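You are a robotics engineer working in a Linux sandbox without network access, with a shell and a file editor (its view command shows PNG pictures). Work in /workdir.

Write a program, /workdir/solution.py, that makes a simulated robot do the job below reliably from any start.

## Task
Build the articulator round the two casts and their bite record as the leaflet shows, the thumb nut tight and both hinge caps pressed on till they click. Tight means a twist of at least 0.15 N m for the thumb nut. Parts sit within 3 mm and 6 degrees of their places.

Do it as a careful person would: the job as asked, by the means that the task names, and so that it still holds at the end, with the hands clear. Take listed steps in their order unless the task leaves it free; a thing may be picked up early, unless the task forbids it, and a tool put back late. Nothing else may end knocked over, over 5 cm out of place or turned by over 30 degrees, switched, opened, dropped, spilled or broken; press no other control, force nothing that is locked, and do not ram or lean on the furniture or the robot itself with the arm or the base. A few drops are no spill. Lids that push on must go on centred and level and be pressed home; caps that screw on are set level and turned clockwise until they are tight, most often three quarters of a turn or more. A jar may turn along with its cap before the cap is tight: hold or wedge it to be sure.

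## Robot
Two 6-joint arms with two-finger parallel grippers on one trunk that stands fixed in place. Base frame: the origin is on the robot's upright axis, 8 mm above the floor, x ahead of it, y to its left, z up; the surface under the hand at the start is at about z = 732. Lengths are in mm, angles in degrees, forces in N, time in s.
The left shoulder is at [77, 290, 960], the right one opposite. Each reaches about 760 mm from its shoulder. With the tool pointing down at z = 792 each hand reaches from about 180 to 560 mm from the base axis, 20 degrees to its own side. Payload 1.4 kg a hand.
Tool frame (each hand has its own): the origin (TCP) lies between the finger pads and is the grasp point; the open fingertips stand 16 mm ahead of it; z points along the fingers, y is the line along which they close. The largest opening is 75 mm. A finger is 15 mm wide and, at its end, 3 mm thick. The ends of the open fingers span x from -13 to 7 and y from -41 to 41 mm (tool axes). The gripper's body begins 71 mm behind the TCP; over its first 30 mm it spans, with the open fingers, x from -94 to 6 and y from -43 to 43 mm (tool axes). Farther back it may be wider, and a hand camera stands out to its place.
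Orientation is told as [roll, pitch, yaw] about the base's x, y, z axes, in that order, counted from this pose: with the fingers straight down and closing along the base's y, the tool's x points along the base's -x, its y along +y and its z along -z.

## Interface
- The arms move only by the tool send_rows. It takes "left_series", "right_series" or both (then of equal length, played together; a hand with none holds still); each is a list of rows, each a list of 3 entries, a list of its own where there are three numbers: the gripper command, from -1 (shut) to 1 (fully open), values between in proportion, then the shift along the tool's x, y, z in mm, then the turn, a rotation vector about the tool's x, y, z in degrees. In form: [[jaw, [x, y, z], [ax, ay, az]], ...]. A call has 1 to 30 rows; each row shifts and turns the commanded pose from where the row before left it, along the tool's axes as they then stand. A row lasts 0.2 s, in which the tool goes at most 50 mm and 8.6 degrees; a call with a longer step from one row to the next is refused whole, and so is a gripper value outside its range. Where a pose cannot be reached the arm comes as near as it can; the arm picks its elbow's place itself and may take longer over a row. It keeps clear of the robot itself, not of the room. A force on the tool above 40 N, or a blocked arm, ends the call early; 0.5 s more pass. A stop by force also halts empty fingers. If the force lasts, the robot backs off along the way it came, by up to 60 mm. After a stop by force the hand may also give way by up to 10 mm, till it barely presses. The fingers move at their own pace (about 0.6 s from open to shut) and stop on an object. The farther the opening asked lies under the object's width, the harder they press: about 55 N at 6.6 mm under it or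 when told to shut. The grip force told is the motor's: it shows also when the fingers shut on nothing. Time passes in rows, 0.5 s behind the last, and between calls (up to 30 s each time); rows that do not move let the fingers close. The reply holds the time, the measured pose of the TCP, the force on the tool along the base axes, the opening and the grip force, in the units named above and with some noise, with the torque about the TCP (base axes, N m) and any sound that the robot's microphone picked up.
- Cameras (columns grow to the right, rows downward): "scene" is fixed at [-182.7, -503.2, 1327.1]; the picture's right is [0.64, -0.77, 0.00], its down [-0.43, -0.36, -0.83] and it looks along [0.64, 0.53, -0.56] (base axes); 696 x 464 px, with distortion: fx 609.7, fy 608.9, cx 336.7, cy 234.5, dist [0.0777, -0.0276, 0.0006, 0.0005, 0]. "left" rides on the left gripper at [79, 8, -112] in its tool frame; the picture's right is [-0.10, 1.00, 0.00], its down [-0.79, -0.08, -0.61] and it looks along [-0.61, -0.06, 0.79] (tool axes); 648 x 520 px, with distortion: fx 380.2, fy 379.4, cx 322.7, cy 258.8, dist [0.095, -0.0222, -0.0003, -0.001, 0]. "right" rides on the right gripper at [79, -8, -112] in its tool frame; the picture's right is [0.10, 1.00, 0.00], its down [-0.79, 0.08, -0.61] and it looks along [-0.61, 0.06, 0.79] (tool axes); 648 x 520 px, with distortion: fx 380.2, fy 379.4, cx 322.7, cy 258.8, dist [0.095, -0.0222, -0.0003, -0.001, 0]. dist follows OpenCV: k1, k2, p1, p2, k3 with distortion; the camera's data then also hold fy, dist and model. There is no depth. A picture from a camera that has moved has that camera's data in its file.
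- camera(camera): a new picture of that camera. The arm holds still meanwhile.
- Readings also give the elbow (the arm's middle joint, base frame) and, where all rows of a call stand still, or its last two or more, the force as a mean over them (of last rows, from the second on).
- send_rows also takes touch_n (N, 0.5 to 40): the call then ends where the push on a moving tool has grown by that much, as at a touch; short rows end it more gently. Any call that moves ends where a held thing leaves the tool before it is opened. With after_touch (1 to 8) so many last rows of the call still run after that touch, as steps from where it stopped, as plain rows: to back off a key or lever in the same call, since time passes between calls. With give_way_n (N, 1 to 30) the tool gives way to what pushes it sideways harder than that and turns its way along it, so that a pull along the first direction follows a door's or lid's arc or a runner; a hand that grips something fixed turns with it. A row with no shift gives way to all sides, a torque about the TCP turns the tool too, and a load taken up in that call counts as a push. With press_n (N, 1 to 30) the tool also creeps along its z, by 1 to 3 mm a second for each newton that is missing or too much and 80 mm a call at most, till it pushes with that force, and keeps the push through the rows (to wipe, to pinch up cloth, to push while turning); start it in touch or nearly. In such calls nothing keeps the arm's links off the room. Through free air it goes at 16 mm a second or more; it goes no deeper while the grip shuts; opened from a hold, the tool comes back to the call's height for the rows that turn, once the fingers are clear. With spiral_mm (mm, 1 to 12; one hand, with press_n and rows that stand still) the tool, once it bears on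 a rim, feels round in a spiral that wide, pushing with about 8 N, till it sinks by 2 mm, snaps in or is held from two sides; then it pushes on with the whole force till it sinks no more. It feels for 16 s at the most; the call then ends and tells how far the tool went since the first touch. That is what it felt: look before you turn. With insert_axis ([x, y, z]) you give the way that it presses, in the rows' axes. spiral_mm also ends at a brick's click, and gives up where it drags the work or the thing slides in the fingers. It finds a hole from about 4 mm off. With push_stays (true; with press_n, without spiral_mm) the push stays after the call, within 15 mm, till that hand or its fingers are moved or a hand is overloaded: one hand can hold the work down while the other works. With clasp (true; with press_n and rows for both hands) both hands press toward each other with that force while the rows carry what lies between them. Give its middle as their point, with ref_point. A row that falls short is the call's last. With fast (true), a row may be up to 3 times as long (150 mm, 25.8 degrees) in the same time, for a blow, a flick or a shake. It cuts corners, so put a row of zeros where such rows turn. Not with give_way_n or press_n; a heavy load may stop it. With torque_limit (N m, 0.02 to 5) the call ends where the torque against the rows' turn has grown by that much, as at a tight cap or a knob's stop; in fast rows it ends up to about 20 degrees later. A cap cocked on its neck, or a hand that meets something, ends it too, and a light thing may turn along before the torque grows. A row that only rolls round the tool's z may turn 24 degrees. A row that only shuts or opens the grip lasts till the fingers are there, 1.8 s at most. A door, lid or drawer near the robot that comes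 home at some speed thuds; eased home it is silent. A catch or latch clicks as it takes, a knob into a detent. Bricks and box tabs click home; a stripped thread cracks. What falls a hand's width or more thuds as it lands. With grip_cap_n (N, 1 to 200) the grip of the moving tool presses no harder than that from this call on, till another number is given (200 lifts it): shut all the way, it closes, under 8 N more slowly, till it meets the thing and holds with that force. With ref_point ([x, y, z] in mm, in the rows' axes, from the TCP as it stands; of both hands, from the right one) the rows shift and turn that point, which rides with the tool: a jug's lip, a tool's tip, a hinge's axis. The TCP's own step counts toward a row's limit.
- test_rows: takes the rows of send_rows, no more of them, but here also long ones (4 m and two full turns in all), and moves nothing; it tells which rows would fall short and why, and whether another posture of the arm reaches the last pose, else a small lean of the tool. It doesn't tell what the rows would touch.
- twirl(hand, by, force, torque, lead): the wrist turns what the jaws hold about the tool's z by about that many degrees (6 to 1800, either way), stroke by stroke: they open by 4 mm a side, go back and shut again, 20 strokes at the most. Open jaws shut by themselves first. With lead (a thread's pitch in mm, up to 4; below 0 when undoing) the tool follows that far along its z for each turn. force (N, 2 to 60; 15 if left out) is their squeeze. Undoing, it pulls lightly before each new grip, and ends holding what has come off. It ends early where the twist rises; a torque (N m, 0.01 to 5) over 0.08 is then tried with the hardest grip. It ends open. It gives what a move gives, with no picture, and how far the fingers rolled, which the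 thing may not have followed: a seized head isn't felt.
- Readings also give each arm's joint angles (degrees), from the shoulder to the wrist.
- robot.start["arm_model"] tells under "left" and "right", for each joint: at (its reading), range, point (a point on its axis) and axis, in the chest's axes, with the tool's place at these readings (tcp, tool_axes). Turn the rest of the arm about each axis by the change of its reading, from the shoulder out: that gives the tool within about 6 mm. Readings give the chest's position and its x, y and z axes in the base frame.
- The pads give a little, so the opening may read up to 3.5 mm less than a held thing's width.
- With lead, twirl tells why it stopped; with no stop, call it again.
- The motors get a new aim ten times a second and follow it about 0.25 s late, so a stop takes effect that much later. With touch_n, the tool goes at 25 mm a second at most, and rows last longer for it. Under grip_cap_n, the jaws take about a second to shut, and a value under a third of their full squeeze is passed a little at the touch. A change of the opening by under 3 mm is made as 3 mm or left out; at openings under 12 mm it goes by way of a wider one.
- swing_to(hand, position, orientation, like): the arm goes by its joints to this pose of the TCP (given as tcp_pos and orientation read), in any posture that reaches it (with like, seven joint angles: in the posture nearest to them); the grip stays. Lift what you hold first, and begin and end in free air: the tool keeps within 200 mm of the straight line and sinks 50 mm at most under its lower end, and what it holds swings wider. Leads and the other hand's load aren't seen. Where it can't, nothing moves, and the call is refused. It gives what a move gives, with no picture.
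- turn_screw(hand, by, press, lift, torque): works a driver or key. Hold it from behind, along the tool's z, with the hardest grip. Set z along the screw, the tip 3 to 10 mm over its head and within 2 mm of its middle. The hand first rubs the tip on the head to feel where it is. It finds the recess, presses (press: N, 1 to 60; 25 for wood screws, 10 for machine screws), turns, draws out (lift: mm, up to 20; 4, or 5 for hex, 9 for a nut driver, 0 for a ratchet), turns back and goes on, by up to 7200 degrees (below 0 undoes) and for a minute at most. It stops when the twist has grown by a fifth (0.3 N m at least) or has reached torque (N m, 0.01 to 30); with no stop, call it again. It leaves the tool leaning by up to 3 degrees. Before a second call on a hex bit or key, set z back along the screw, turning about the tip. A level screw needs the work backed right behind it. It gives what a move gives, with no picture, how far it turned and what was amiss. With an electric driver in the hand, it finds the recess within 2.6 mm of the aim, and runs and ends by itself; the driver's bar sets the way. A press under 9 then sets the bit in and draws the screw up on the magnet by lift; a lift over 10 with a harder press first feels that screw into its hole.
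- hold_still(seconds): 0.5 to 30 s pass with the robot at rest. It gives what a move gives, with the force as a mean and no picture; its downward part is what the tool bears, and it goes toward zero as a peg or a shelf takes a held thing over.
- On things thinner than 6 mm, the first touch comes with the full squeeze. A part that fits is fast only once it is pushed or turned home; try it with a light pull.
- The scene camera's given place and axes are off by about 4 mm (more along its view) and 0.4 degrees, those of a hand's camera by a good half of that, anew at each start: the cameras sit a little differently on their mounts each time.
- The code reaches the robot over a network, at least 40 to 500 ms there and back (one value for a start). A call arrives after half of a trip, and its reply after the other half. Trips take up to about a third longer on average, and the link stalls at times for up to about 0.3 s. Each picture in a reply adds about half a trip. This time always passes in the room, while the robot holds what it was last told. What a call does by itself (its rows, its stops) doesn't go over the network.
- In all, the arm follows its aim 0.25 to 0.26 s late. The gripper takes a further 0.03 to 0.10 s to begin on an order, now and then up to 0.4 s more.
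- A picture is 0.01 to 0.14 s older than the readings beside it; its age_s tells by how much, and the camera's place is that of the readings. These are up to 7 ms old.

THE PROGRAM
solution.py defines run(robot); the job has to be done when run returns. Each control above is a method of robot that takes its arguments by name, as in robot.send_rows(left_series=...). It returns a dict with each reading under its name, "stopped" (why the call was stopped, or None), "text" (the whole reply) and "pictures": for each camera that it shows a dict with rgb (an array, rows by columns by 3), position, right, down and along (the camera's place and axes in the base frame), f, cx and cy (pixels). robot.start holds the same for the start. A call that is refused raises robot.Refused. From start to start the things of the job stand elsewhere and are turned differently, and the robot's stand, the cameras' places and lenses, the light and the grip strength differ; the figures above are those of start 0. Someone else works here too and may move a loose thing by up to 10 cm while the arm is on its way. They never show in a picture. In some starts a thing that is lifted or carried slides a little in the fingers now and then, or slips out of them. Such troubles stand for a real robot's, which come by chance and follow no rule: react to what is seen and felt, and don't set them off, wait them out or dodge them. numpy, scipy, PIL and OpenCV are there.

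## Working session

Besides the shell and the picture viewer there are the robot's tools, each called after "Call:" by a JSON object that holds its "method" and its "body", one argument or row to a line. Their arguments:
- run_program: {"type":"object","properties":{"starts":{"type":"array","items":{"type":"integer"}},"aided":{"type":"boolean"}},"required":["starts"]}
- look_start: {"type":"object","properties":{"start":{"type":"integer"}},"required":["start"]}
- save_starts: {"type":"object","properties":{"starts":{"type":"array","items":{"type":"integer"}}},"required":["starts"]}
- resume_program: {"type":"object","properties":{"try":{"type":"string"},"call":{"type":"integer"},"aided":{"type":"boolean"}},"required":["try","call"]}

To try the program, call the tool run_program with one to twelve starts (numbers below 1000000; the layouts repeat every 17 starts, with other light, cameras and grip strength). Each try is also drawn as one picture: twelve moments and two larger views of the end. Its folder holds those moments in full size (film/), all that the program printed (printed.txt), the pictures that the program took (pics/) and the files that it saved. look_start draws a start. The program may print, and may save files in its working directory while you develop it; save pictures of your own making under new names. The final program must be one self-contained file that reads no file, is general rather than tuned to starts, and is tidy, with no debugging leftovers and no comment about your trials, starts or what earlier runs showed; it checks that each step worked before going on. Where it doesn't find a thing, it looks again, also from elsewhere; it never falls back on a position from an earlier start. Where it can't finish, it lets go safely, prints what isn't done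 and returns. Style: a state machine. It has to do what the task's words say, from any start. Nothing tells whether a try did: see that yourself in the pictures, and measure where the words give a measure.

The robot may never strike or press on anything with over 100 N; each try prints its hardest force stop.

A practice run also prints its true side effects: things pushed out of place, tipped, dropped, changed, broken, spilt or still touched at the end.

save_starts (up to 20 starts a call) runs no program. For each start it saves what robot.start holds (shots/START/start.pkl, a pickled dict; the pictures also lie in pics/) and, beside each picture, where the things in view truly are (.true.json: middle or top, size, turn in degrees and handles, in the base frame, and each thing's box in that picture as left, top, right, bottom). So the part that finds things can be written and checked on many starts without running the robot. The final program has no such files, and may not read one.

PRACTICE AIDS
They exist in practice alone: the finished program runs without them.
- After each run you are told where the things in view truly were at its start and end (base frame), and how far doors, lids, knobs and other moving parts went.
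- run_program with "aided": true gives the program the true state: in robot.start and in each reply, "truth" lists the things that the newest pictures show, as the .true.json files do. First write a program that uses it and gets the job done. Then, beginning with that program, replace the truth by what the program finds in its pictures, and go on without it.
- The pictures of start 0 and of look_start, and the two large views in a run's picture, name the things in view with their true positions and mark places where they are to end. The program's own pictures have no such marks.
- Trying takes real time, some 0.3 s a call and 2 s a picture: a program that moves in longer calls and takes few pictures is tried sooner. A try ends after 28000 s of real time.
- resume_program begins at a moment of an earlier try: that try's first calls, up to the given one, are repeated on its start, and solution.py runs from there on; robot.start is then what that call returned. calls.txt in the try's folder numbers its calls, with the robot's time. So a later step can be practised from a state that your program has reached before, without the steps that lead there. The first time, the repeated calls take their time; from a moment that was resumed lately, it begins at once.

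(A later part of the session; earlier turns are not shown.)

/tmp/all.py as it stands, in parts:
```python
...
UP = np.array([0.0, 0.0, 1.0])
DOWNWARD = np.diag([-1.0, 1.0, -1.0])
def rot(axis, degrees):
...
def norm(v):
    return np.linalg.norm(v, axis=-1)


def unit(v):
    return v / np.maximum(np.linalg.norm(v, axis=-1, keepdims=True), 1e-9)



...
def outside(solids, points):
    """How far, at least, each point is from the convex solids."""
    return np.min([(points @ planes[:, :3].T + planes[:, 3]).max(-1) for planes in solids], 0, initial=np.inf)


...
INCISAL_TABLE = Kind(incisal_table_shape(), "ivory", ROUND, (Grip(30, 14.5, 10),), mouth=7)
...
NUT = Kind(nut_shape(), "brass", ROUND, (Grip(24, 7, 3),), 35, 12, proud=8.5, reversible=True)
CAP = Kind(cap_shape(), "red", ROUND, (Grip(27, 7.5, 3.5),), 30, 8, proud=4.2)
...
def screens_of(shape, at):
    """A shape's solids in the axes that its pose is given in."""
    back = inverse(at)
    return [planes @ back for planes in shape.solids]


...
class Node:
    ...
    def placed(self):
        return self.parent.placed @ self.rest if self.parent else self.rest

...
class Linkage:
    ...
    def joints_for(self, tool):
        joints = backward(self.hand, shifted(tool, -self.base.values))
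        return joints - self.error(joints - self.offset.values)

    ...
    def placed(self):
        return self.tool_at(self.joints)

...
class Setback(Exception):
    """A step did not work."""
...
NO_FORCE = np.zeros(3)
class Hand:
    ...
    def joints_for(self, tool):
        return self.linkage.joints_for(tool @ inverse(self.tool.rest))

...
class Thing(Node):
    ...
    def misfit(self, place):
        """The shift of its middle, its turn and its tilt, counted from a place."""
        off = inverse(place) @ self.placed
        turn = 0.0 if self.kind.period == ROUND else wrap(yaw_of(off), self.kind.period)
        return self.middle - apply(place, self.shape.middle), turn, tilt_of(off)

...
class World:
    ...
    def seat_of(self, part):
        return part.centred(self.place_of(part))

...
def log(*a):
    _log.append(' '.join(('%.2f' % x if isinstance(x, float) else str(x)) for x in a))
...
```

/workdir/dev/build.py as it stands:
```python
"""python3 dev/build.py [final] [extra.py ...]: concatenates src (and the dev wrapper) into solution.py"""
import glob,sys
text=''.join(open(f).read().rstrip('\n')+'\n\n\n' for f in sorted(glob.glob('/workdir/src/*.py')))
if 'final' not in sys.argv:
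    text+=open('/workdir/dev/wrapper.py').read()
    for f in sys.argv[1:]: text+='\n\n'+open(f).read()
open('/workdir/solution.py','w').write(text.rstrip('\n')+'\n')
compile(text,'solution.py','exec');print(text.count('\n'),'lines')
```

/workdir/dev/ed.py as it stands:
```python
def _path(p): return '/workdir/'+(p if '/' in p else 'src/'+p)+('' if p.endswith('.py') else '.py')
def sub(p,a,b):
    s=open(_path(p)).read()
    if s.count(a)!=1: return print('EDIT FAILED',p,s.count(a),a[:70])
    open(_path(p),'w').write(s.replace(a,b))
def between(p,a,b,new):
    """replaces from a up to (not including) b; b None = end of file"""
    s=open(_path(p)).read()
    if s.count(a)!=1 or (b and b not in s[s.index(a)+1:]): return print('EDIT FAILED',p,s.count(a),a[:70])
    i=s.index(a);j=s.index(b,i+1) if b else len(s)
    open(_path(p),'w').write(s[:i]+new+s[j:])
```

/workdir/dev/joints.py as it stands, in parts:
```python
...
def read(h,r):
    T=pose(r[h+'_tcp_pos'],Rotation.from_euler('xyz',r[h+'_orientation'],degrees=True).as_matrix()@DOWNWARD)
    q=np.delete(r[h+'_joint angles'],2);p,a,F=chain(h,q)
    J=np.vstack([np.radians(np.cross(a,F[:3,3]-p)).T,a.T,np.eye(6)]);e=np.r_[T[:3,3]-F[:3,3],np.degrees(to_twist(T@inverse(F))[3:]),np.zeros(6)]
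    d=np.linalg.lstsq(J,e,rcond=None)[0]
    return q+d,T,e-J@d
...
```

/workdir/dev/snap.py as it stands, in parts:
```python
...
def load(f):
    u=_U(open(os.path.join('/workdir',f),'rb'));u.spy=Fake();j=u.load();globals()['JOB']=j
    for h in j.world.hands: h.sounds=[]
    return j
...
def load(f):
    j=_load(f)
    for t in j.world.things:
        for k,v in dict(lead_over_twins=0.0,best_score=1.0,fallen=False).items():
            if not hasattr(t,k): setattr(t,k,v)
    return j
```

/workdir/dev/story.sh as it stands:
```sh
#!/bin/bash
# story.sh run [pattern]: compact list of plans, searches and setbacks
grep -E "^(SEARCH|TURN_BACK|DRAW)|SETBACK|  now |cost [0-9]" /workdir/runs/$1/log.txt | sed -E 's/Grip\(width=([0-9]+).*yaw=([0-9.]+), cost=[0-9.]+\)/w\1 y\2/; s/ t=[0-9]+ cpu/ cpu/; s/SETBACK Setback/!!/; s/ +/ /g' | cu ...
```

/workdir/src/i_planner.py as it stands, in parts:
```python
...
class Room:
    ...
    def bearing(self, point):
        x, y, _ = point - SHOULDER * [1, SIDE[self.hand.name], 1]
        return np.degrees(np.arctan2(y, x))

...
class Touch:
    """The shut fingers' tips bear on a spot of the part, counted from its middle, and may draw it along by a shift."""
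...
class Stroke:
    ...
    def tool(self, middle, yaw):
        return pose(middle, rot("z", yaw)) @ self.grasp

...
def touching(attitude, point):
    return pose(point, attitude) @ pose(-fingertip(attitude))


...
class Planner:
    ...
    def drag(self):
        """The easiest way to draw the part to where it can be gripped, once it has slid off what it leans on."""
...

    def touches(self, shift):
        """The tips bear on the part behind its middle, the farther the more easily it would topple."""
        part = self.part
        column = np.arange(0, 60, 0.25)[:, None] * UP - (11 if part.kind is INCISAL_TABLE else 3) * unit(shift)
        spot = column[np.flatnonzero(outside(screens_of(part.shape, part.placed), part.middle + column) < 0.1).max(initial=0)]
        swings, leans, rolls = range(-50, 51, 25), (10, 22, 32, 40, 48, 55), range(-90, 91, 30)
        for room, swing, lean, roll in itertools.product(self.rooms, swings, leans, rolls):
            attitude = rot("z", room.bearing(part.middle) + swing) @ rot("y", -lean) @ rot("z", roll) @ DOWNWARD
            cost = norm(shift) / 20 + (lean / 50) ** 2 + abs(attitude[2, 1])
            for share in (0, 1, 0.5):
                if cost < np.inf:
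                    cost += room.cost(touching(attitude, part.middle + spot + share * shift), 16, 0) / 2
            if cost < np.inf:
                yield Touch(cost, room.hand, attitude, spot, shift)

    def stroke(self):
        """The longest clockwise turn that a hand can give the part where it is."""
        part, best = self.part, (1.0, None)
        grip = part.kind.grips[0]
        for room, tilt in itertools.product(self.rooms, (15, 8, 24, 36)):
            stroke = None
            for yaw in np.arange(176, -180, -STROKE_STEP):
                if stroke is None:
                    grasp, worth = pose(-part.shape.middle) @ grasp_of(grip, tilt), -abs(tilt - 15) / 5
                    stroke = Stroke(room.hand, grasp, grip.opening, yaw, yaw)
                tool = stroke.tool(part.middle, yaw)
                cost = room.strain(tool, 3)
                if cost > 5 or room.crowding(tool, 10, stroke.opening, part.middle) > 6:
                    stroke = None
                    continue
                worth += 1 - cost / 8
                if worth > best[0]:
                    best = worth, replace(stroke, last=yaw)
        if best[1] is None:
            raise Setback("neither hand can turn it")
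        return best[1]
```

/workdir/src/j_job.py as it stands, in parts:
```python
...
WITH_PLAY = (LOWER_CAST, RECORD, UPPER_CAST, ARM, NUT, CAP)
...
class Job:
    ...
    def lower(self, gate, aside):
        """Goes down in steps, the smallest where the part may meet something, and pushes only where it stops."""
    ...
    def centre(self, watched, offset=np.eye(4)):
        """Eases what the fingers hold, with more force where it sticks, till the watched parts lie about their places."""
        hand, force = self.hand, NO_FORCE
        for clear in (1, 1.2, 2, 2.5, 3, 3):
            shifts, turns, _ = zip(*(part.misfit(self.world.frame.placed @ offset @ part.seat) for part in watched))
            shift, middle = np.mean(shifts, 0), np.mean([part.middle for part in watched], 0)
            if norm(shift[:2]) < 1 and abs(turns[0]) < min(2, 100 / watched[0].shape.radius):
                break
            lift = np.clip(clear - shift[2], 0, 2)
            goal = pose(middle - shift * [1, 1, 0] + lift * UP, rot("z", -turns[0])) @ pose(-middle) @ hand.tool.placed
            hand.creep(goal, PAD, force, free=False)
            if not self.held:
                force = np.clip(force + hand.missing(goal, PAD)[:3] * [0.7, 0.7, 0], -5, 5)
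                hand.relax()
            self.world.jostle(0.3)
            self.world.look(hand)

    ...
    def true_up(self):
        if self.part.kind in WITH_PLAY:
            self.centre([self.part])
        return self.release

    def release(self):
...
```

```bash
cd /workdir; n=$(grep -n "^LOOK_AHEAD incisal table" runs/054_start1002/log.txt | tail -1 | cut -d: -f1); bash dev/story.sh 054_start1002; sed -n "$n,\$p" runs/054_start1002/log.txt | grep -v "follow\|surprise frame" | cut -c1-190 | head -90
```

```text
 touch right cost 4.1 lean 48 [ 6.95 -39.39 0. ]|DRAW incisal table #42 cpu=18| now True [681.81 -53.8 742.14] tilt 0| incisal table right w30 y0.0 tilt 44 cost 16.4 |      2  !!('it does not go in')|TURN_BACK incisal table #297 cpu=43| incisal table right w30 y0.0 tilt 0 cost 0.0 | mounting plate right w54 y0.0 tilt 24 cost 1.0 | lower cast right w57 y90 tilt 0 cost 2.1 | bite record right w48 y270 tilt 36 cost 8.5 stopover| bite record right w59 y0.0 tilt 24 cost 2.0 | upper cast right w58 y0.0 tilt 44 cost 3.7 | !!('stopped: stopped in row 9 (right hand): the held thing left the tool; the commanded p|SEARCH upper cast #504 cpu=69| now True [ 644.9 -228.31 760.73] tilt 0| upper cast right w58 y0.0 tilt 44 cost 3.7 | !!('stopped: stopped in row 8 (right hand): the held thing left the tool; the commanded p|SEARCH upper cast #538 cpu=93| now True [ 642.93 -229.65 760.26] tilt 0| upper cast right w58 y0.0 tilt 44 cost 3.6 | left post right w18 y0.0 tilt 12 cost 0.3 | right post right w18 y0.0 tilt 24 cost 1.1 | arm right w26 y0.0 tilt 0 cost 0.1 | thumb nut right w24 y0.0 tilt 44 cost 3.4 | left cap right w27 y0.0 tilt 0 cost 2.4 | touch right cost 0.2 lean 22 [0. 0. 0.]| right cap right w27 y0.0 tilt 0 cost 0.1 | touch right cost 0.0 lean 10 [0. 0. 0.]|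 incisal pin right w18 y0.0 tilt 24 cost 0.6 |
LOOK_AHEAD incisal table #314 t=584 cpu=47
PLAN incisal table #314 t=584 cpu=48
    incisal table right Grip(width=30, level=14.5, low=10, x=0.0, yaw=0.0, cost=0.0) tilt 0 cost 0.0 
APPROACH incisal table #314 t=584 cpu=48
  look #318 p56 r 0.3s itab 98/100, mpla 94/39, lcas 91/59, brec 70/61, ucas 68/29
      surprise incisal table [-0.73 -0.52 -0.25 -0.04  0.05 -0.1 ]
GRIP incisal table #318 t=595 cpu=48
    creep #319 [-2.6  0.8 -1.4 -0.   0.3  0. ] -> [-0.5  0.4 -1.1 -0.3 -0.2  0. ] dq [-0.04 -0.05  0.19  0.15 -0.53 -0.04] F [-2.   0.  -0.1]
  look #321 p57 r 0.2s itab 91/100, mpla 88/34, lcas 92/52
      surprise incisal table [-0.67 -0.14  0.03  0.02  0.07  0.02]
    creep #322 [-1.8  1.3 -4.9  0.2 -0.   0. ] -> [-1.2 -0.6  0.3 -0.4 -0.1 -0. ] dq [ 0.02  0.53  0.34 -1.07 -0.7  -0.04] F [-0.5  0.2 -0.4]
    creep #323 [-1.2 -0.6  0.3 -0.4 -0.1 -0. ] -> [ 1.9  1.  -0.3 -0.  -0.9  0. ] dq [-0.09 -0.02 -0.02  0.87  0.01 -0.05] F [ 1.6  0.5 -0.4]
    creep #324 [ 1.9  1.  -0.3 -0.  -0.9  0. ] -> [-0.1 -0.1  0.1 -0.3 -0.4  0. ] dq [-0.04  0.   -0.   -0.6   0.01  0.03] F [-0.2 -0.4  0.3]
    jaws #325 (0, 25.0) 29.10 22.0 F [-0.4  0.2  0.2]
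LIFT incisal table #325 t=609 cpu=49
  look #327 p58 r 0.5s itab 90/66, mpla 98/48, lcas 83/61, brec 64/26, ucas 67/20
      surprise incisal table [-0.2  -0.08  0.27 -0.15  0.05 -0.  ]
      to target [-95.2  123.63  13.92   0.17   1.02  20.05]
CARRY incisal table #327 t=611 cpu=49
BRING incisal table #327 t=611 cpu=49
  look #331 p59 r 0.4s ffra 84/53, itab 95/78, lcas 90/98, brec 95/35
      surprise incisal table [-0.13 -0.17  0.25 -0.04 -0.02  0.  ]
      to target [-1.36  1.93 21.75 -0.1   0.25  0.27]
INSERT incisal table #331 t=621 cpu=50
    creep #333 [-1.3 -2.2 -1.4 -0.1  0.1 -0.3] -> [-1.  -2.  -0.9 -0.1  0.  -0.2] dq [-0.03  0.09  0.    0.01 -0.    0.03] F [-0.2  0.   0.2]
    creep #334 [-1.  -2.  -0.9 -0.1  0.  -0.2] -> [-1.  -1.6 -0.9 -0.1  0.  -0.2] dq [-0.05 -0.03 -0.01  0.02 -0.02  0.03] F [-0.4  0.  -0.7]
    creep #335 [-1.  -1.6 -0.9 -0.1  0.  -0.2] -> [-1.2 -0.2 -0.9  0.4  0.1 -0.1] dq [ 0.08 -0.01 -0.01 -0.04  0.51  0.09] F [ 0.7  0.4 -0.3]
  look #336 p60 r 0.3s ffra 83/52, itab 91/78, lcas 89/93, brec 91/22
      surprise incisal table [-0.06 -0.09  0.16  0.   -0.05 -0.  ]
      to target [ 1.89  2.63 10.39  0.16 -0.61  0.08]
    creep #337 [-1.5 -0.6 -0.8  0.3  0.1 -0.1] -> [ 1.3 -0.2  0.9  0.4 -0.5 -0.1] dq [-0.01  0.27  0.16  0.22 -0.11 -0.03] F [0.6 0.7 0.2]
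    creep #338 [ 1.3 -0.2  0.9  0.4 -0.5 -0.1] -> [ 1.3 -0.2  0.9  0.4 -0.5 -0.1] dq [-0.02 -0.08  0.01 -0.07  0.01 -0.01] F [ 2.2  0.4 -0.9]
    creep #339 [ 1.3 -0.2  0.9  0.4 -0.5 -0.1] -> [-0.7 -0.3  1.1  0.4 -0.  -0.1] dq [ 0.   -0.05  0.01 -0.44 -0.    0.  ] F [ 1.1  0.4 -0.6]
    creep #340 [-0.7 -0.3  1.1  0.4 -0.  -0.1] -> [-0.1 -0.3  1.   0.4 -0.2 -0.1] dq [ 0.01  0.07 -0.03  0.18 -0.    0.01] F [ 0.5  0.2 -0.1]
    creep #341 [-0.1 -0.3  1.   0.4 -0.2 -0.1] -> [ 0.1 -0.3  0.9  0.4 -0.2  0. ] dq [ 0.03 -0.   -0.01  0.04 -0.01  0.12] F [1.2 0.  0.2]
    creep #342 [-1.6 -0.4 -2.6  0.4  0.3  0. ] -> [-1.1 -0.4 -1.6  0.4  0.1  0.1] dq [ 0.07  0.2   0.03 -0.1   0.01  0.08] F [-0.3 -0.4  0.1] push 0.0 h 7.65
    creep #343 [-1.1 -0.4 -2.5  0.4  0.1  0.1] -> [-0.5 -0.3 -0.9  0.4  0.   0.1] dq [-0.12  0.2   0.11 -0.2   0.01 -0.01] F [-0.9  0.1  0.9] push 2.5 h 6.08
    creep #344 [-0.5 -0.3 -2.5  0.4  0.   0.1] -> [-0.3 -0.3 -1.5  0.4  0.1  0.2] dq [ 0.1  -0.04  0.27 -0.37  0.1   0.1 ] F [-0.1 -0.6  0.8] push 0.0 h 5.04
    creep #345 [-0.3 -0.3 -2.5  0.4  0.1  0.2] -> [-0.6 -0.  -1.3  0.5  0.3  0.2] dq [ 0.02  0.09  0.23 -0.46  0.09  0.01] F [ 0.9 -0.7  1.4] push 0.0 h 3.81
    creep #346 [-0.6 -0.  -2.5  0.5  0.3  0.2] -> [-0.3  0.  -0.1  0.5  0.6  0.2] dq [-0.07  0.01  0.6  -0.91 -0.01  0.02] F [ 0.4 -0.1 -0.3] push 0.0 h 1.42
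    creep #347 [-0.3  0.  -2.5  0.5  0.6  0.2] -> [-0.4  0.1 -2.1  0.5  0.7  0.3] dq [ 0.02 -0.04  0.11 -0.17  0.03  0.05] F [-0.2  0.  -0.2] push 0.0 h 1.01
    creep #348 [-0.4  0.1 -2.5  0.5  0.7  0.3] -> [ 0.   0.1 -1.9  0.5  0.5  0.3] dq [-0.1   0.22 -0.16  0.18 -0.    0.  ] F [-3.1 -0.1  2.7] push 2.5 h 0.37
    creep #349 [ 0.   0.1 -2.5  0.5  0.5  0.3] -> [-0.6  0.1 -2.4  0.5  0.6  0.3] dq [-0.02  0.    0.05 -0.2   0.01 -0.01] F [ 0.5 -0.8  5.3] push 5.0 h 0.23
  look #351 p61 r 0.4s ffra 80/54, itab 94/78, lcas 85/70
      surprise incisal table [-0.01 -0.02  0.08  0.05 -0.07  0.  ]
      to target [ 0.47  0.38  0.73  0.07 -0.8  -0.3 ]
TRUE_UP incisal table #351 t=656 cpu=51
RELEASE incisal table #351 t=656 cpu=51
    jaws #352 (46.0,) 46.10 0.2 F [1.4 0.4 0.2]
VERIFY incisal table #353 t=660 cpu=51
  look #354 p62 r 0.2s ffra 83/73, itab 99/100, lcas 88/65, brec 94/35
      surprise incisal table [ 0.3   0.05  0.39 -0.07  0.49 -0.05]
    seat error [ 0.2   0.08  0.86 -0.05 -0.22 -0.3 ]
CHOOSE incisal table #354 t=660 cpu=51
LOOK_AHEAD mounting plate #354 t=660 cpu=51
PLAN mounting plate #354 t=660 cpu=52
    mounting plate right Grip(width=54, level=14, low=10.5, x=0.0, yaw=0.0, cost=0.0) tilt 24 cost 1.0 
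APPROACH mounting plate #354 t=660 cpu=52
    jaws #355 (70.0,) 70.00 0.1 F [ 0.3  0.8 -1. ]
  look #359 p63 r 0.4s mpla 98/100, lcas 90/55, brec 98/92, ucas 62/85
      surprise mounting plate [-0.55  1.29 -0.51  0.29 -0.06  0.21]
GRIP mounting plate #359 t=671 cpu=52
    creep #360 [-0.8  3.8 -3.3  0.3 -0.   0.7] -> [ 1.  -0.1 -1.3  0.1 -0.3  0.3] dq [ 0.36  0.12  0.24 -0.21 -0.39 -0.01] F [-2.8  0.2  0.2]
  look #362 p64 r 0.4s mpla 96/100, lcas 88/51, brec 89/60, ucas 64/66
      surprise mounting plate [-0.65 -0.79 -0.29  0.04 -0.05 -0.02]
    creep #363 [ 0.7 -2.4 -5.9 -0.2 -0.1 -0.4] -> [ 1.3  0.4  2.7  0.7 -0.3 -0.1] dq [ 0.04  0.88  0.23 -0.75  0.88  0.04] F [-2.1 -1.  -0.1]
    creep #364 [ 1.3  0.4  2.7  0.7 -0.3 -0.1] -> [ 1.3  0.4  2.6  0.7 -0.3 -0.1] dq [-0.04 -0.04 -0.07  0.1  -0.05 -0.02] F [ 1.6  0.2 -1. ]
    creep #365 [ 1.3  0.4  2.6  0.7 -0.3 -0.1] -> [ 2.4  0.7  3.5  0.7 -0.5 -0.1] dq [-0.07 -0.07  0.24 -0.03 -0.03 -0.04] F [ 1.7  0.1 -0.7]
    creep #366 [ 2.4  0.7  3.5  0.7 -0.5 -0.1] -> [ 0.1  0.2  3.1  0.6  0.1 -0.1] dq [-0.02  0.05  0.02 -0.62 -0.01 -0.  ] F [ 4.1  1.4 -0.8]
    creep #367 [ 0.1  0.2  3.1  0.6  0.1 -0.1] -> [ 4.3  1.1  4.8  0.8 -0.8 -0.1] dq [ 0.03 -0.14  0.39  0.6  -0.03 -0.02] F [ 3.7  1.  -1. ]
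    creep #368 [ 4.3  1.1  4.8  0.8 -0.8 -0.1] -> [ 1.8  0.6  2.4  0.6 -0.2 -0.1] dq [-0.01 -0.22 -0.05 -0.45  0.03  0.02] F [ 3.4  1.  -1.4]
    jaws #369 (0, 25.0) 53.60 21.6 F [ 3.1  1.2 -0.6]
LIFT mounting plate #369 t=692 cpu=53
  look #371 p65 r 0.7s mpla 83/95, lcas 87/57, brec 98/91, ucas 61/76
      surprise mounting plate [ 0.02  0.18  0.34  0.51 -0.33  0.01]
      to target [  2.57 201.03  15.13  -0.03  -0.17  82.91]
CARRY mounting plate #371 t=694 cpu=54
BRING mounting plate #371 t=694 cpu=54
  look #375 p66 r 0.7s ffra 92/59, llea 78/22, itab 99/27, mpla 82/93, ucas 52/58
      surprise mounting plate [-0.07 -0.03  0.17  0.04 -0.3   0.04]
      to target [-0.25  1.18 23.95  0.31  0.36 -0.2 ]
INSERT mounting plate #375 t=704 cpu=54
  look #377 p67 r 0.6s ffra 92/58, itab 99/37, mpla 89/93, ucas 56/54
      surprise mounting plate [-0.07  0.    0.07  0.04 -0.02  0.03]
      to target [ 1.09  0.48 11.    0.38 -0.19 -0.08]
    creep #378 [-1.2  0.4 -4.  -0.2  0.4  0.1] -> [-2.4  1.  -0.4 -0.1  0.5  0.2] dq [-0.15  0.64 -0.01 -0.77  0.01  0.03] F [-1.   0.1 -0.5] push 0.0 h 7.35
    creep #379 [-2.4  1.  -2.5 -0.1  0.5  0.2] -> [-0.   0.5 -1.7 -0.4  0.   0.1] dq [-0.04  0.05  0.03  0.53 -0.39 -0.04] F [-2.3  1.   0.1] push 0.0 h 6.57
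    creep #380 [-0.   0.5 -2.5 -0.4  0.   0.1] -> [ 0.9  0.8  2.7  0.1 -0.3  0.1] dq [ 0.41  0.86  0.01 -0.58  0.59  0.05] F [-1.3 -0.8  2.1] push 2.5 h 1.38
    creep #381 [ 0.9  0.8 -2.5  0.1 -0.3  0.1] -> [ 0.1  0.5 -2.3 -0.  -0.2  0. ] dq [-0.21  0.08 -0.11 -0.12 -0.26 -0.03] F [-3.6  0.   1.5] push 0.0 h 1.17
    creep #382 [ 0.1  0.5 -2.5 -0.  -0.2  0. ] -> [ 0.2  0.5 -2.4  0.  -0.2  0. ] dq [-0.03  0.    0.05  0.    0.08  0.04] F [-1.7  1.8  3.3] push 2.5 h 1.09
```

```bash
cd /workdir; n=$(grep -n "^APPROACH incisal table" runs/054_start1002/log.txt | head -1 | cut -d: -f1); sed -n "$n,\$p" runs/054_start1002/log.txt | grep -v "surprise frame" | cut -c1-170 | head -75;  sed -n "$n,\$p" runs/054_start1002/log.txt | head -420 | grep "to target" | sed 's/ \+/ /g' | cut -c11-50 | tr '\n' ' '
```

```text
APPROACH incisal table #60 t=133 cpu=21
    jaws #61 (46.0,) 45.60 0.0 F [ 3.2  0.3 -0.5]
    follow #62 r 7 [ 610. -109.  836.] q [14. 46. 88. -1. 83. 52.] err [-0.05 -0.14  0.11 -0.21 -0.12 -0.  ] load [-0.1  -0.24 -0.36  0.13 -0.12 -0.01] fr [0.37 1.37 0.8 
    follow #63 r 12 [622. -81. 826.] q [ 20.  54.  70.  12.  81. -11.] err [-0.06 -0.26 -0.04 -0.11 -0.25  0.13] load [-0.07 -0.1  -0.34  0.19  0.02 -0.08] fr [0.38 1.5  
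    follow #64 r 12 [681. -59. 796.] q [ 20.  80.  25.  30.  81. -11.] err [-0.14  0.71 -2.81  1.32 -0.06  0.09] load [-0.07 -0.49  0.21 -0.36  0.02 -0.08] fr [0.38 1.53 
  look #65 p21 r 0.1s itab 88/100
      surprise incisal table [-3.18  1.39 -0.69  0.06  0.27  0.02]
GRIP incisal table #65 t=148 cpu=21
    follow #66 r 4 [673. -58. 777.] q [ 20.  79.  31.  27.  81. -10.] err [ 0.03  0.16  0.94 -0.94  0.24  0.14] load [-0.08 -0.58 -0.3   0.16 -0.06 -0.08] fr [0.37 1.55 0
    creep #67 [ 1.4  0.5  7.2  0.2 -0.3  0.2] -> [ 0.2  0.   0.2  0.1 -0.1  0.2] dq [-0.11 -0.06 -1.42  1.29 -0.02  0.02] F [ 4.7  0.8 -1.2]
    follow #68 r 4 [676. -56. 767.] q [ 20.  80.  30.  25.  81. -10.] err [-0.08 -0.01 -0.9   0.57  0.12  0.  ] load [-0.08 -0.66  0.18 -0.29 -0.1  -0.08] fr [0.37 1.58 0
  look #69 p22 r 0.1s itab 80/100
      surprise incisal table [ 0.72 -0.19  0.46  0.01  0.03 -0.05]
    creep #70 [ -1.8  -1.3 -10.2  -0.1   0.4   0.1] -> [ 1.1 -0.2  1.3  0.   0.1  0.1] dq [ 0.04 -0.33  2.96 -2.42  0.02  0.02] F [0.6 0.1 0.2]
    creep #71 [ 1.1 -0.2  1.3  0.   0.1  0.1] -> [-3.1 -1.8 -5.7 -0.2  0.7  0.1] dq [ 0.04  1.04 -3.19  1.57  0.03  0.03] F [-0.2  0.   0.2]
    creep #72 [-3.1 -1.8 -5.7 -0.2  0.7  0.1] -> [ 0.6 -0.4  1.2  0.1 -0.1  0.1] dq [-0.06 -0.1   1.14 -0.25 -0.04 -0.02] F [ 3.3  2.  -0.6]
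    jaws #73 (0, 25.0) 30.30 21.0 F [ 3.7  0.2 -0.6]
LIFT incisal table #73 t=164 cpu=21
    follow #74 r 5 [670. -58. 770.] q [ 20.  79.  31.  27.  81. -10.] err [ 0.04 -0.08  0.62 -0.46 -0.01 -0.03] load [-0.08 -0.49  0.25  0.17 -0.1  -0.08] fr [0.37 1.64 0
  look #75 p23 r 0.2s itab 89/78
      surprise incisal table [ 0.09  0.14  0.16 -0.04  0.53 -0.  ]
      to target [ 71.68 345.29  14.22  -0.25   0.49  68.53]
CARRY incisal table #75 t=166 cpu=21
BRING incisal table #75 t=166 cpu=21
    follow #76 r 11 [613. -79. 821.] q [ 20.  54.  69.  15.  81. -10.] err [-0.02  0.35 -0.63  0.95  0.02  0.05] load [-0.08 -0.68  0.6  -0.35 -0.1  -0.08] fr [0.37 1.56 
    follow #77 r 14 [ 387. -259.  821.] q [ 19.  11. 139.   1. 123.  45.] err [-0.07 -0.23  1.01 -0.9  -0.28 -0.01] load [-0.06 -0.56  0.05  0.15  0.05 -0.08] fr [0.37 0.
    follow #78 r 4 [ 388. -258.  779.] q [ 19.  20. 141.  -9. 123.  45.] err [ 0.05 -0.3   0.17  0.53 -0.27  0.07] load [-0.06 -0.39 -0.04 -0.14  0.05 -0.08] fr [0.37 1.0
  look #79 p24 r 0.8s ffra 88/61, llea 84/30, ssta 98/23, itab 75/76, mpla 98/64, ucas 67/100, lpos 93/29
      surprise incisal table [ 0.02  0.04 -0.04  0.01  0.18 -0.02]
      to target [-2.13 -0.5  20.64  0.1   0.64  0.32]
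INSERT incisal table #79 t=177 cpu=22
  look #81 p25 r 0.7s ffra 86/60, llea 77/26, itab 88/76, mpla 98/60, ucas 74/100, lpos 94/28
      surprise incisal table [ 0.08  0.01 -0.01  0.   -0.1  -0.  ]
      to target [ 0.46  1.12  9.19  0.38 -0.05 -0.19]
    creep #82 [ 0.5  0.   0.3 -0.1 -0.1  0.2] -> [-2.1 -0.8 -0.7 -0.3  0.5  0.2] dq [-0.1  -0.09  0.09 -0.77  0.05 -0.04] F [0.  1.2 0.9]
    creep #83 [-2.1 -0.8 -0.7 -0.3  0.5  0.2] -> [-1.5 -0.6 -0.5 -0.3  0.4  0.2] dq [-0.03 -0.01 -0.02  0.22 -0.02 -0.08] F [0.3 0.5 0.3]
    creep #84 [-1.5 -0.6 -0.5 -0.3  0.4  0.2] -> [-0.4 -0.2 -0.2 -0.2  0.1  0.2] dq [-0.06 -0.04  0.03  0.3   0.02  0.02] F [-0.3 -0.3 -0.8]
    creep #85 [-2.  -0.8 -3.7 -0.3  0.6  0.2] -> [-2.4 -0.9 -2.  -0.3  0.6  0.2] dq [-0.01  0.55  0.   -0.6  -0.03  0.08] F [-0.1  0.2  2.2] push 0.0 h 8.00
    creep #86 [-2.4 -0.9 -2.5 -0.3  0.6  0.2] -> [-2.4 -0.9 -2.5 -0.3  0.6  0.2] dq [-0.02 -0.    0.   -0.01 -0.01 -0.06] F [-0.9  0.9  2. ] push 0.0 h 8.00
    creep #87 [-2.4 -0.9 -2.5 -0.3  0.6  0.2] -> [-2.3 -0.7 -2.3 -0.3  0.6  0.2] dq [-0.05  0.03 -0.01  0.07 -0.09 -0.04] F [-0.1  0.4  3.5] push 2.5 h 7.84
    creep #88 [-2.3 -0.7 -2.5 -0.3  0.6  0.2] -> [-2.  -0.7 -2.1 -0.3  0.5  0.2] dq [ 0.16  0.06 -0.01  0.02 -0.09  0.1 ] F [-0.9  0.8  7.4] push 5.0 h 7.41
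  look #90 p26 r 0.7s ffra 88/60, llea 75/26, itab 89/74, mpla 97/60, ucas 68/100, lpos 93/28
      surprise incisal table [ 0.07  0.01 -0.01  0.01 -0.06 -0.  ]
      to target [ 1.72  2.64  8.22  0.74 -0.39 -0.16]
    creep #91 [-1.5 -0.3  1.3 -0.2  0.3  0.2] -> [-0.5  0.   0.1 -0.1  0.2  0.2] dq [-0.06 -0.46  0.09  0.56  0.06 -0.02] F [-0.7  0.4 -1.2]
    creep #92 [-0.5  0.   0.1 -0.1  0.2  0.2] -> [ 0.3  0.3  0.3 -0.   0.   0.2] dq [-0.07 -0.04  0.06  0.11 -0.03 -0.03] F [ 0.7  0.1 -1. ]
    creep #93 [-1.3 -0.2 -3.2 -0.2  0.5  0.2] -> [-1.  -0.  -2.  -0.1  0.4  0.2] dq [ 0.06  0.38 -0.05 -0.23  0.07  0.11] F [-0.4 -0.5  3.3] push 0.0 h 7.95
    creep #94 [-1.  -0.  -2.5 -0.1  0.4  0.2] -> [-2.7 -0.2 -2.6 -0.2  0.8  0.2] dq [ 0.03  0.17  0.04 -0.59  0.12 -0.07] F [-0.7  0.4  3.4] push 0.0 h 8.04
    creep #95 [-2.7 -0.2 -2.5 -0.2  0.8  0.2] -> [-2.4 -0.1 -2.3 -0.1  0.7  0.2] dq [-0.03  0.02 -0.01  0.1  -0.09 -0.02] F [-0.7 -0.2  3.5] push 2.5 h 7.87
    creep #96 [-2.4 -0.1 -2.5 -0.1  0.7  0.2] -> [-2.1 -0.5 -2.1 -0.2  0.6  0.1] dq [-0.01  0.03  0.03  0.   -0.22 -0.03] F [ 1.5 -1.8  4.4] push 5.0 h 7.45
  look #98 p27 r 0.7s ffra 87/60, llea 76/26, itab 90/76, mpla 94/59, ucas 70/100, lpos 94/28
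      surprise incisal table [ 0.29  0.03 -0.04  0.03 -0.28 -0.  ]
      to target [ 2.38  2.39  8.1   0.68 -0.81 -0.17]
    creep #99 [-0.9  0.3  1.4  0.2  0.6  0.2] -> [ 0.8 -0.2 -0.1 -0.   0.2  0. ] dq [-0.07 -0.63  0.07  0.91 -0.49  0.04] F [ 0.6  0.5 -1.9]
    creep #100 [ 0.8 -0.2 -0.1 -0.   0.2  0. ] -> [-1.3 -0.9 -0.9 -0.2  0.7  0. ] dq [ 0.08  0.05 -0.   -0.59  0.   -0.01] F [ 1.1  0.8 -1.6]
    creep #101 [-1.3 -0.9 -0.9 -0.2  0.7  0. ] -> [ 0.2 -0.4 -0.3 -0.1  0.4  0. ] dq [-0.01  0.01  0.03  0.39  0.01  0.04] F [ 1.2 -0.1  0.1]
    creep #102 [ 0.2 -0.4 -0.3 -0.1  0.4  0. ] -> [ 0.4 -0.3 -0.2 -0.1  0.3  0. ] dq [-0.04 -0.02  0.03 -0.06 -0.01 -0.03] F [ 1.1  0.9 -0.8]
    creep #103 [ 0.4 -0.3 -0.2 -0.1  0.3  0. ] -> [-1.1 -0.9 -0.8 -0.2  0.7  0. ] dq [-0.01 -0.03 -0.01 -0.39 -0.02 -0.02] F [-0.1  0.9 -0.2]
    creep #104 [-1.1 -0.9 -0.8 -0.2  0.7  0. ] -> [-1.1 -0.9 -0.8 -0.2  0.7  0. ] dq [ 0.01  0.04 -0.04  0.07  0.02  0.03] F [-0.7 -0.2 -0.3]
    creep #105 [-2.7 -1.4 -4.3 -0.4  1.1  0. ] -> [-1.6 -1.1 -2.4 -0.3  0.8  0. ] dq [ 0.1   0.4   0.04 -0.08  0.06 -0.02] F [-1.  -0.5  1.4] push 0.0 h 8.40
    creep #106 [-1.6 -1.1 -2.5 -0.3  0.8  0. ] -> [-1.5 -1.  -2.4 -0.3  0.8  0. ] dq [ 0.04  0.03 -0.01 -0.01  0.01  0.02] F [-1.6 -0.4  1.9] push 0.0 h 8.25
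    creep #107 [-1.5 -1.  -2.5 -0.3  0.8  0. ] -> [-1.4 -1.  -2.3 -0.3  0.8  0. ] dq [-0.07  0.03  0.01  0.03 -0.08 -0.04] F [-1.7  1.1  5.9] push 2.5 h 8.09
    creep #108 [-1.4 -1.  -2.5 -0.3  0.8  0. ] -> [-1.1 -1.2 -2.2 -0.3  0.7 -0. ] dq [ 0.05  0.03  0.    0.06 -0.11  0.04] F [-1.6  1.7  7.6] push 5.0 h 7.74
  look #110 p28 r 0.7s ffra 88/60, llea 74/26, itab 89/74, mpla 97/63, ucas 71/100, lpos 95/25
      surprise incisal table [ 0.1   0.01 -0.04  0.    0.1  -0.  ]
      to target [ 1.11  3.08  8.09  0.81 -0.29  0.07]
    creep #111 [-2.2 -1.   1.4 -0.3  0.3 -0.1] -> [-0.2 -0.3 -0.1 -0.1 -0.1 -0.1] dq [ 0.05 -0.62  0.11  0.94  0.05  0.03] F [0.6 0.9 0.1]
    creep #112 [-1.7 -0.9 -3.6 -0.3  0.4 -0.1] -> [-0.8 -0.5 -1.9 -0.2  0.1 -0.1] dq [-0.14  0.41  0.   -0.09  0.01 -0.04] F [-1.2  0.5  2.8] push 0.0 h 7.89
    creep #113 [-0.8 -0.5 -2.5 -0.2  0.1 -0.1] -> [-2.1 -0.6 -2.6 -0.2  0.4 -0.1] dq [ 0.01  0.13 -0.01 -0.48  0.07 -0.16] F [-0.2 -0.1  2. ] push 0.0 h 7.98
    creep #114 [-2.1 -0.6 -2.5 -0.2  0.4 -0.1] -> [-1.8 -0.6 -2.3 -0.1  0.3 -0.1] dq [ 0.03  0.03  0.    0.1  -0.09  0.01] F [-0.5 -0.9  3.8] push 2.5 h 7.75
    creep #115 [-1.8 -0.6 -2.5 -0.1  0.3 -0.1] -> [-1.5 -0.6 -2.2 -0.2  0.2 -0.1] dq [ 0.07  0.03  0.04 -0.01 -0.12 -0.  ] F [-0.1 -0.3  5. ] push 5.0 h 7.43
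  look #117 p29 r 0.6s ffra 88/58, llea 74/26, itab 89/74, mpla 97/62, ucas 68/100, lpos 95/27
      surprise incisal table [ 0.06  0.01 -0.01  0.02  0.   -0.  ]
      to target [ 0.55  1.61  7.93  0.39 -0.2   0.17]
    creep #118 [ 0.1  0.6  1.6 -0.  -0.  -0.2] -> [-1.2  0.2 -1.5 -0.2  0.4 -0.2] dq [ 0.01 -0.62  0.08  0.19  0.09  0.  ] F [ 0.4 -0.3 -1.5]
 [ 71.68 345.29 14.22 -0.25 0.49 68.53]  [-2.13 -0.5 20.64 0.1 0.64 0.32]  [ 0.46 1.12 9.19 0.38 -0.05 -0.19]  [ 1.72 2.64 8.22 0.74 -0.39 -0.16]  [ 2.38 2.39 8.1 0.68 -0.81 -0.17]  [ 1.11 3.08 8.09 0.81 -0.29 0.07]  [ 0.55 1.61 7.93 0.39 -0.2 0.17]  [ 0.52 1.04 7.77 0.07 -0.19 0.46]  [ 1.77 1.11 7.82 0.1 -0.57 0.33]  [ 1.33 1.08 7.78 0.32 -0.44 -0.03]  [ 0.56 3.41 7.97 0.88 -0.14 0.27]  [ 0.83 -0.32 7.72 0.03 -0.33 -0.08]  [-0.6 1.07 7.81 0.29 0.12 0.26]  [ 3.18 2.72 7.96 0.97 -0.44 -0.12]  [ 1.76 -0.87 19.85 -0.26 1.17 -0.09]  [ 0.05 2.21 23.5 0.77 -0.05 -0.13]  [ 1.28 2.15 9.94 0.39 -0.33 0.12]  [ 1.24 1.22 7.74 0.15 -0.68 0.14]  [ 1.59 1.8 7.93 0.24 -1.29 0.16]  [ 2.91 2.56 7.97 0.62 -1.03 0.08]  [ 0.05 1.16 7.85 0.24 -0.09 0.43]  [ 0.84 2. 7.92 0.68 -0.14 0.07]  [ 1.99 1.49 7.87 0.48 -0.48 -0.08]  [0.43 1.94 7.86 0.52 0.13 0.26]  [ 1.05 2.19 7.74 0.19 -0.56 0.39]  [ 0.31 -1.05 7.79 -0.12 0.2 0.16]  [-0.24 1.54 7.84 0.13 -0.2 0.13]  [ 2.48 1.34 7.85 0.66 0.05 -0.2 ]  [ 2. 0.39 21. -0.37 2.5 -0.17]  [-2.31 0.85 15.81 0.01 0.28 0.23]  [ 0.03 3.08 2.05 0.41 -0.18 0.16]  [ 0.6 1.97 0.23 0.21 -0.52 0.12]  [-95.2 123.63 13.92 0.17 1.02 20.05]  [-1.36 1.93 21.75 -0.1 0.25 0.27]  [ 1.89 2.63 10.39 0.16 -0.61 0.08]  [ 0.47 0.38 0.73 0.07 -0.8 -0.3 ] 
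```

```bash
cd /workdir; sed -n 150,192p src/c_parts.py; cat > /tmp/t.py <<'EOF'
import glob,sys,re,collections,os
import numpy as np
out=[]
for run in sorted(sum([glob.glob(f'/workdir/runs/{r}*') for r in '037 042 043 044 046 051 053 054'.split()],[])):
    if not os.path.exists(run+'/log.txt'): continue
    L=open(run+'/log.txt').read().split('\n')
    for i,l in enumerate(L):
        if l.startswith('CENTRE_ARM'):
            k=next(k for k in range(i+1,len(L)) if not L[k].startswith(' '))
            z=[float(re.findall(r'\[(.*?)\]',x)[1].split()[2]) for x in L[i:k] if 'NUT' in x]
            if len(z)>2: out.append((max(z),os.path.basename(run),z))
for o in sorted(out)[::-1][:8]: print(o)
print(len(out))
EOF
python3 /tmp/t.py
```

```text
    period: float = 360.0       # the turn after which it looks the same; ROUND for any turn
    grips: tuple = ()
    squeeze: float = 25.0       # N
    mouth: float = 8.0          # how far above its seat it first meets what takes it
    lead: tuple = (0, 0, 0)     # the point of it that goes in first
    proud: float = 3.5          # how far above its seat it may stand when it is let go
    play: float = 0.6           # how far it tends to lie off the middle of what takes it
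    reversible: bool = False    # whether it is the same upside down
    twins: tuple = ()           # other poses in which it looks nearly the same

    def stances(self):
        """The different ways in which it can lie on the bench, upright first."""
        turns = [rot("z", yaw) @ rot("x", flip) for yaw in np.arange(0, 360, self.period)
                 for flip in ((0, 180) if self.reversible else (0,))]
        downs = [-UP]
        for down in self.shape.footings:
            if cdist([turn @ down for turn in turns], downs).min() > 0.15:
                downs.append(down)
        return [self.shape.lying(rot("y", np.degrees(np.arccos(-z))) @ rot("z", -np.degrees(np.arctan2(y, x))))
                for x, y, z in downs]

    def yaws(self, stance, step):
        return np.arange(0, self.period if abs(stance[2, 2]) > 0.999 else 360, step)


ROUND = 15.0
FRAME = Kind(frame_shape(), "black")
LEAFLET = Kind(leaflet_shape(), twins=(upright(0, 100.5, 0, 0), upright(0, -100.5, 0, 0)))
STAND = Kind(Shape(3, "wood").prism(rectangle(-25, 25, 75), 0.2, 30, 1.5), "wood", 180)
INCISAL_TABLE = Kind(incisal_table_shape(), "ivory", ROUND, (Grip(30, 14.5, 10),), mouth=7)
PLATE = Kind(plate_shape(), "blue", 180, (Grip(54, 14, 10.5), Grip(54, 14, 10.5, yaw=90, cost=0.3)),
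             twins=(upright(0, 0, 0, 90),))
LOWER_CAST = Kind(lower_cast_shape(), "yellow", 360, both_ways(Grip(58, 16, 11, x=7), Grip(57, 16, 11, yaw=90, cost=1)), 35)
RECORD = Kind(record_shape(), "purple", 360, both_ways(Grip(48, 5.5, 2.2, yaw=90), Grip(59, 5.5, 2.2, x=8, cost=1)),
              15, 3.5, proud=1.8, play=np.inf, reversible=True)
UPPER_CAST = Kind(upper_cast_shape(), "green", 360, both_ways(Grip(58, 26, 20, x=7), Grip(57, 26, 20, yaw=90, cost=1)),
                  35, 3.5, proud=1.8, play=np.inf)
POST = Kind(post_shape(), None, 180, (Grip(18, 78, 72), Grip(22, 78, 72, yaw=90)), 40, 20, proud=8)
ARM = Kind(arm_shape(), None, 360, both_ways(Grip(26, 6, 2.5, x=19)), 50, 24, (10, 0, 0), 3.2, reversible=True)
NUT = Kind(nut_shape(), "brass", ROUND, (Grip(24, 7, 3),), 35, 12, proud=8.5, reversible=True)
CAP = Kind(cap_shape(), "red", ROUND, (Grip(27, 7.5, 3.5),), 30, 8, proud=4.2)
PIN = Kind(pin_shape(), None, ROUND, (Grip(18, 104, 97),), 35, 88, proud=5)
(1.5, '046_start61', [-0.3, -0.2, -0.2, -0.3, 1.5, 0.8])
(0.9, '042_start1047', [0.9, 0.4, 0.2, 0.2, 0.1, 0.1, 0.4])
(0.7, '054_start1045', [0.5, 0.7, 0.6, 0.6, 0.6, 0.6, 0.6])
(0.7, '046_start59', [-0.1, 0.1, 0.4, 0.3, 0.4, 0.7, 0.6, 0.6, 0.4])
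(0.6, '054_start50', [0.3, 0.6, 0.6, 0.4, 0.4])
(0.6, '046_start54', [0.3, 0.6, 0.5, 0.4, 0.4, 0.3, 0.3, 0.4])
(0.5, '054_start1002', [0.5, 0.5, 0.5, 0.5, 0.5, 0.5, 0.4])
(0.5, '046_start56', [0.5, 0.2, 0.2, 0.1, 0.1, 0.2])
38
```

```bash
cd /workdir; cat > /tmp/e1.py <<'EOF'
from ed import *
sub('j_job.py','''        hand, force = self.hand, NO_FORCE
        for clear in (1, 1.2, 2, 2.5, 3, 3):
            shifts, turns, _ = zip(*(part.misfit(self.world.frame.placed @ offset @ part.seat) for part in watched))
''','''        def place(part):
            return self.world.seat_of(part) if part.kind in (NUT, CAP) else self.world.frame.placed @ offset @ part.seat

        hand, force, level = self.hand, NO_FORCE, self.hand.tool.placed[2, 3]
        for clear in (1, 1.2, 2, 2.5, 3, 3):
            shifts, turns, _ = zip(*(part.misfit(place(part)) for part in watched))
''')
sub('j_job.py','''            lift = np.clip(clear - shift[2], 0, 2)
''','''            lift = np.clip(clear - shift[2], min(level - hand.tool.placed[2, 3], 0), 2)
''')
sub('j_job.py','''        if self.part.kind in WITH_PLAY:
            self.centre([self.part])
        return self.release
''','''        """A part that has play is centred, and set down again if that has lifted it."""
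        seated = self.height
        if self.part.kind in WITH_PLAY:
            self.centre([self.part])
        if self.height > seated + 3:
            self.lower(self.height, (0, 0))
            if self.height > self.part.kind.proud:
                raise Setback("it does not go back down")
        return self.release
''')
between('i_planner.py','    def touches(self, shift):','    def stroke(self):','''    def touches(self, shift):
        """The tips bear on the part behind its middle, the farther the more easily it would topple."""
        part, touches = self.part, []
        column = np.arange(0, 60, 0.25)[:, None] * UP - (11 if part.kind is INCISAL_TABLE else 3) * unit(shift)
        spot = column[np.flatnonzero(outside(screens_of(part.shape, part.placed), part.middle + column) < 0.1).max(initial=0)]
        for swings, rolls in ((range(-50, 51, 25), range(-90, 91, 30)), (range(-75, 76, 15), range(-180, 180, 15))):
            for room, swing, lean, roll in itertools.product(self.rooms, swings, (10, 22, 32, 40, 48, 55), rolls):
                attitude = rot("z", room.bearing(part.middle) + swing) @ rot("y", -lean) @ rot("z", roll) @ DOWNWARD
                cost = norm(shift) / 20 + (lean / 50) ** 2 + abs(attitude[2, 1])
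                for share in (0, 1, 0.5):
                    if cost < np.inf:
                        cost += room.cost(touching(attitude, part.middle + spot + share * shift), 16, 0) / 2
                if cost < np.inf:
                    touches.append(Touch(cost, room.hand, attitude, spot, shift))
            if touches:
                break
        return touches

''')
EOF
dev/py /tmp/e1.py; cat > /tmp/t.py <<'EOF'
from snap import *
j=load('runs/054_start59/s0892_choose.pkl');w=j.world;p=w.named['left cap']
t=time.time();d=Planner(w,p).drag();print(time.time()-t,d and (d.cost,d.hand.name,d.shift,d.hand.joints_for(touching(d.attitude,p.middle))))
EOF
dev/py /tmp/t.py; cat dev/res.sh
```

```text
4.477714776992798 (np.float64(10.236734202548234), 'left', array([ 6.95, 39.39,  0.  ]), array([ 8.58, 72.31, 55.47, 40.1 , 51.32, 90.51]))
#!/bin/bash
# res.sh run snapshot [extra.py] : build for a resume
(echo "RESUME='/workdir/runs/$1/$2.pkl'"; [ -n "$3" ] && cat $3) > /tmp/r.py; python3 /workdir/dev/build.py /tmp/r.py
```

```bash
cd /workdir; bash dev/res.sh 054_start59 s0892_choose; sed -n '890,894p' runs/054_start59/calls.txt
```

```text
2874 lines
890 1809.9 s send_rows
891 1811.8 s send_rows
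892 1812.0 s camera
893 1821.8 s send_rows
894 1823.7 s send_rows
```

Call:
{"method": "resume_program", "body": {
  "try": "054_start59",
  "call": 892,
  "aided": true
}}

```text
start 59: the program ran to its end; ended at 2092 s after 85 calls; force stops 0; side effects: none; picture: runs/055_start59/film.png
truly, at the start (base frame, mm): incisal table middle [398.0, 266.0, 752.0], turned 53.0 degrees; mounting plate middle [397.0, 349.0, 751.0], turned 108.0 degrees; yellow lower cast middle [338.0, 187.0, 761.0], turned -36.0 degrees; bite record middle [525.0, 318.0, 746.0], turned 69.0 degrees; green upper cast middle [543.0, 157.0, 771.0], turned -101.0 degrees; fork post middle [591.0, -234.0, 808.0], turned -107.0 degrees; fork post middle [562.0, -329.0, 808.0], turned -107.0 degrees; articulator arm middle [375.0, -198.0, 747.0], turned -61.0 degrees; incisal pin middle [577.0, -283.0, 803.0], turned -107.0 degrees; hinge cap middle [517.0, -425.0, 748.0], turned -4.0 degrees; hinge cap middle [503.0, -286.0, 748.0], turned -94.0 degrees; thumb nut middle [525.0, -85.0, 748.0], turned 85.0 degrees; articulator frame middle [471.0, 34.0, 755.0], turned -94.0 degrees; disinfectant spray bottle middle [546.0, -623.0, 1023.0], turned -94.0 degrees; articulator leaflet middle [717.0, 64.0, 874.0], turned -95.0 degrees
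truly, at the end (base frame, mm): incisal table middle [420.0, 54.0, 762.0], turned 10.0 degrees; mounting plate middle [489.0, 40.0, 761.0], turned 79.0 degrees; yellow lower cast middle [488.0, 40.0, 784.0], turned -101.0 degrees; bite record middle [486.0, 41.0, 805.0], turned -101.0 degrees; green upper cast middle [489.0, 41.0, 837.0], turned -99.0 degrees; fork post middle [555.0, 84.0, 806.0], turned -101.0 degrees; fork post middle [534.0, -24.0, 806.0], turned -101.0 degrees; articulator arm middle [480.0, 43.0, 849.0], turned -101.0 degrees; incisal pin middle [572.0, -284.0, 803.0], turned -108.0 degrees; hinge cap middle [517.0, -425.0, 748.0], turned -4.0 degrees; hinge cap middle [593.0, 77.0, 748.0], turned -97.0 degrees; thumb nut middle [490.0, 40.0, 862.0], turned 66.0 degrees; disinfectant spray bottle trigger middle [548.0, -592.0, 1091.0], turned to -0.0 degrees (shut 0.0, open 20.0); disinfectant spray bottle middle [546.0, -623.0, 1023.0], turned -94.0 degrees; model tongue middle [499.0, 529.0, 762.0], turned -94.0 degrees; post stand middle [571.0, -282.0, 756.0], turned -108.0 degrees
truly, parts that move: disinfectant spray bottle trigger turns from 0 (shut) to 20 (open) degrees: -0 at the start, -0 to -0 on the way, -0 at the end
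draw, left cap: the hand has met something
make_room, left cap: no grasp takes it to its seat
make_room, left cap: no grasp takes it to its seat
make_room, left cap: no grasp takes it to its seat
make_room, left cap: no grasp takes it to its seat
make_room, left cap: no grasp takes it to its seat
make_room, left cap: no grasp takes it to its seat
make_room, left cap: no grasp takes it to its seat
not done: the left cap is not fitted
not done: the right cap is not fitted
not done: the incisal pin is not fitted
calls 977 pics 28 clock 2092 cpu 70
```

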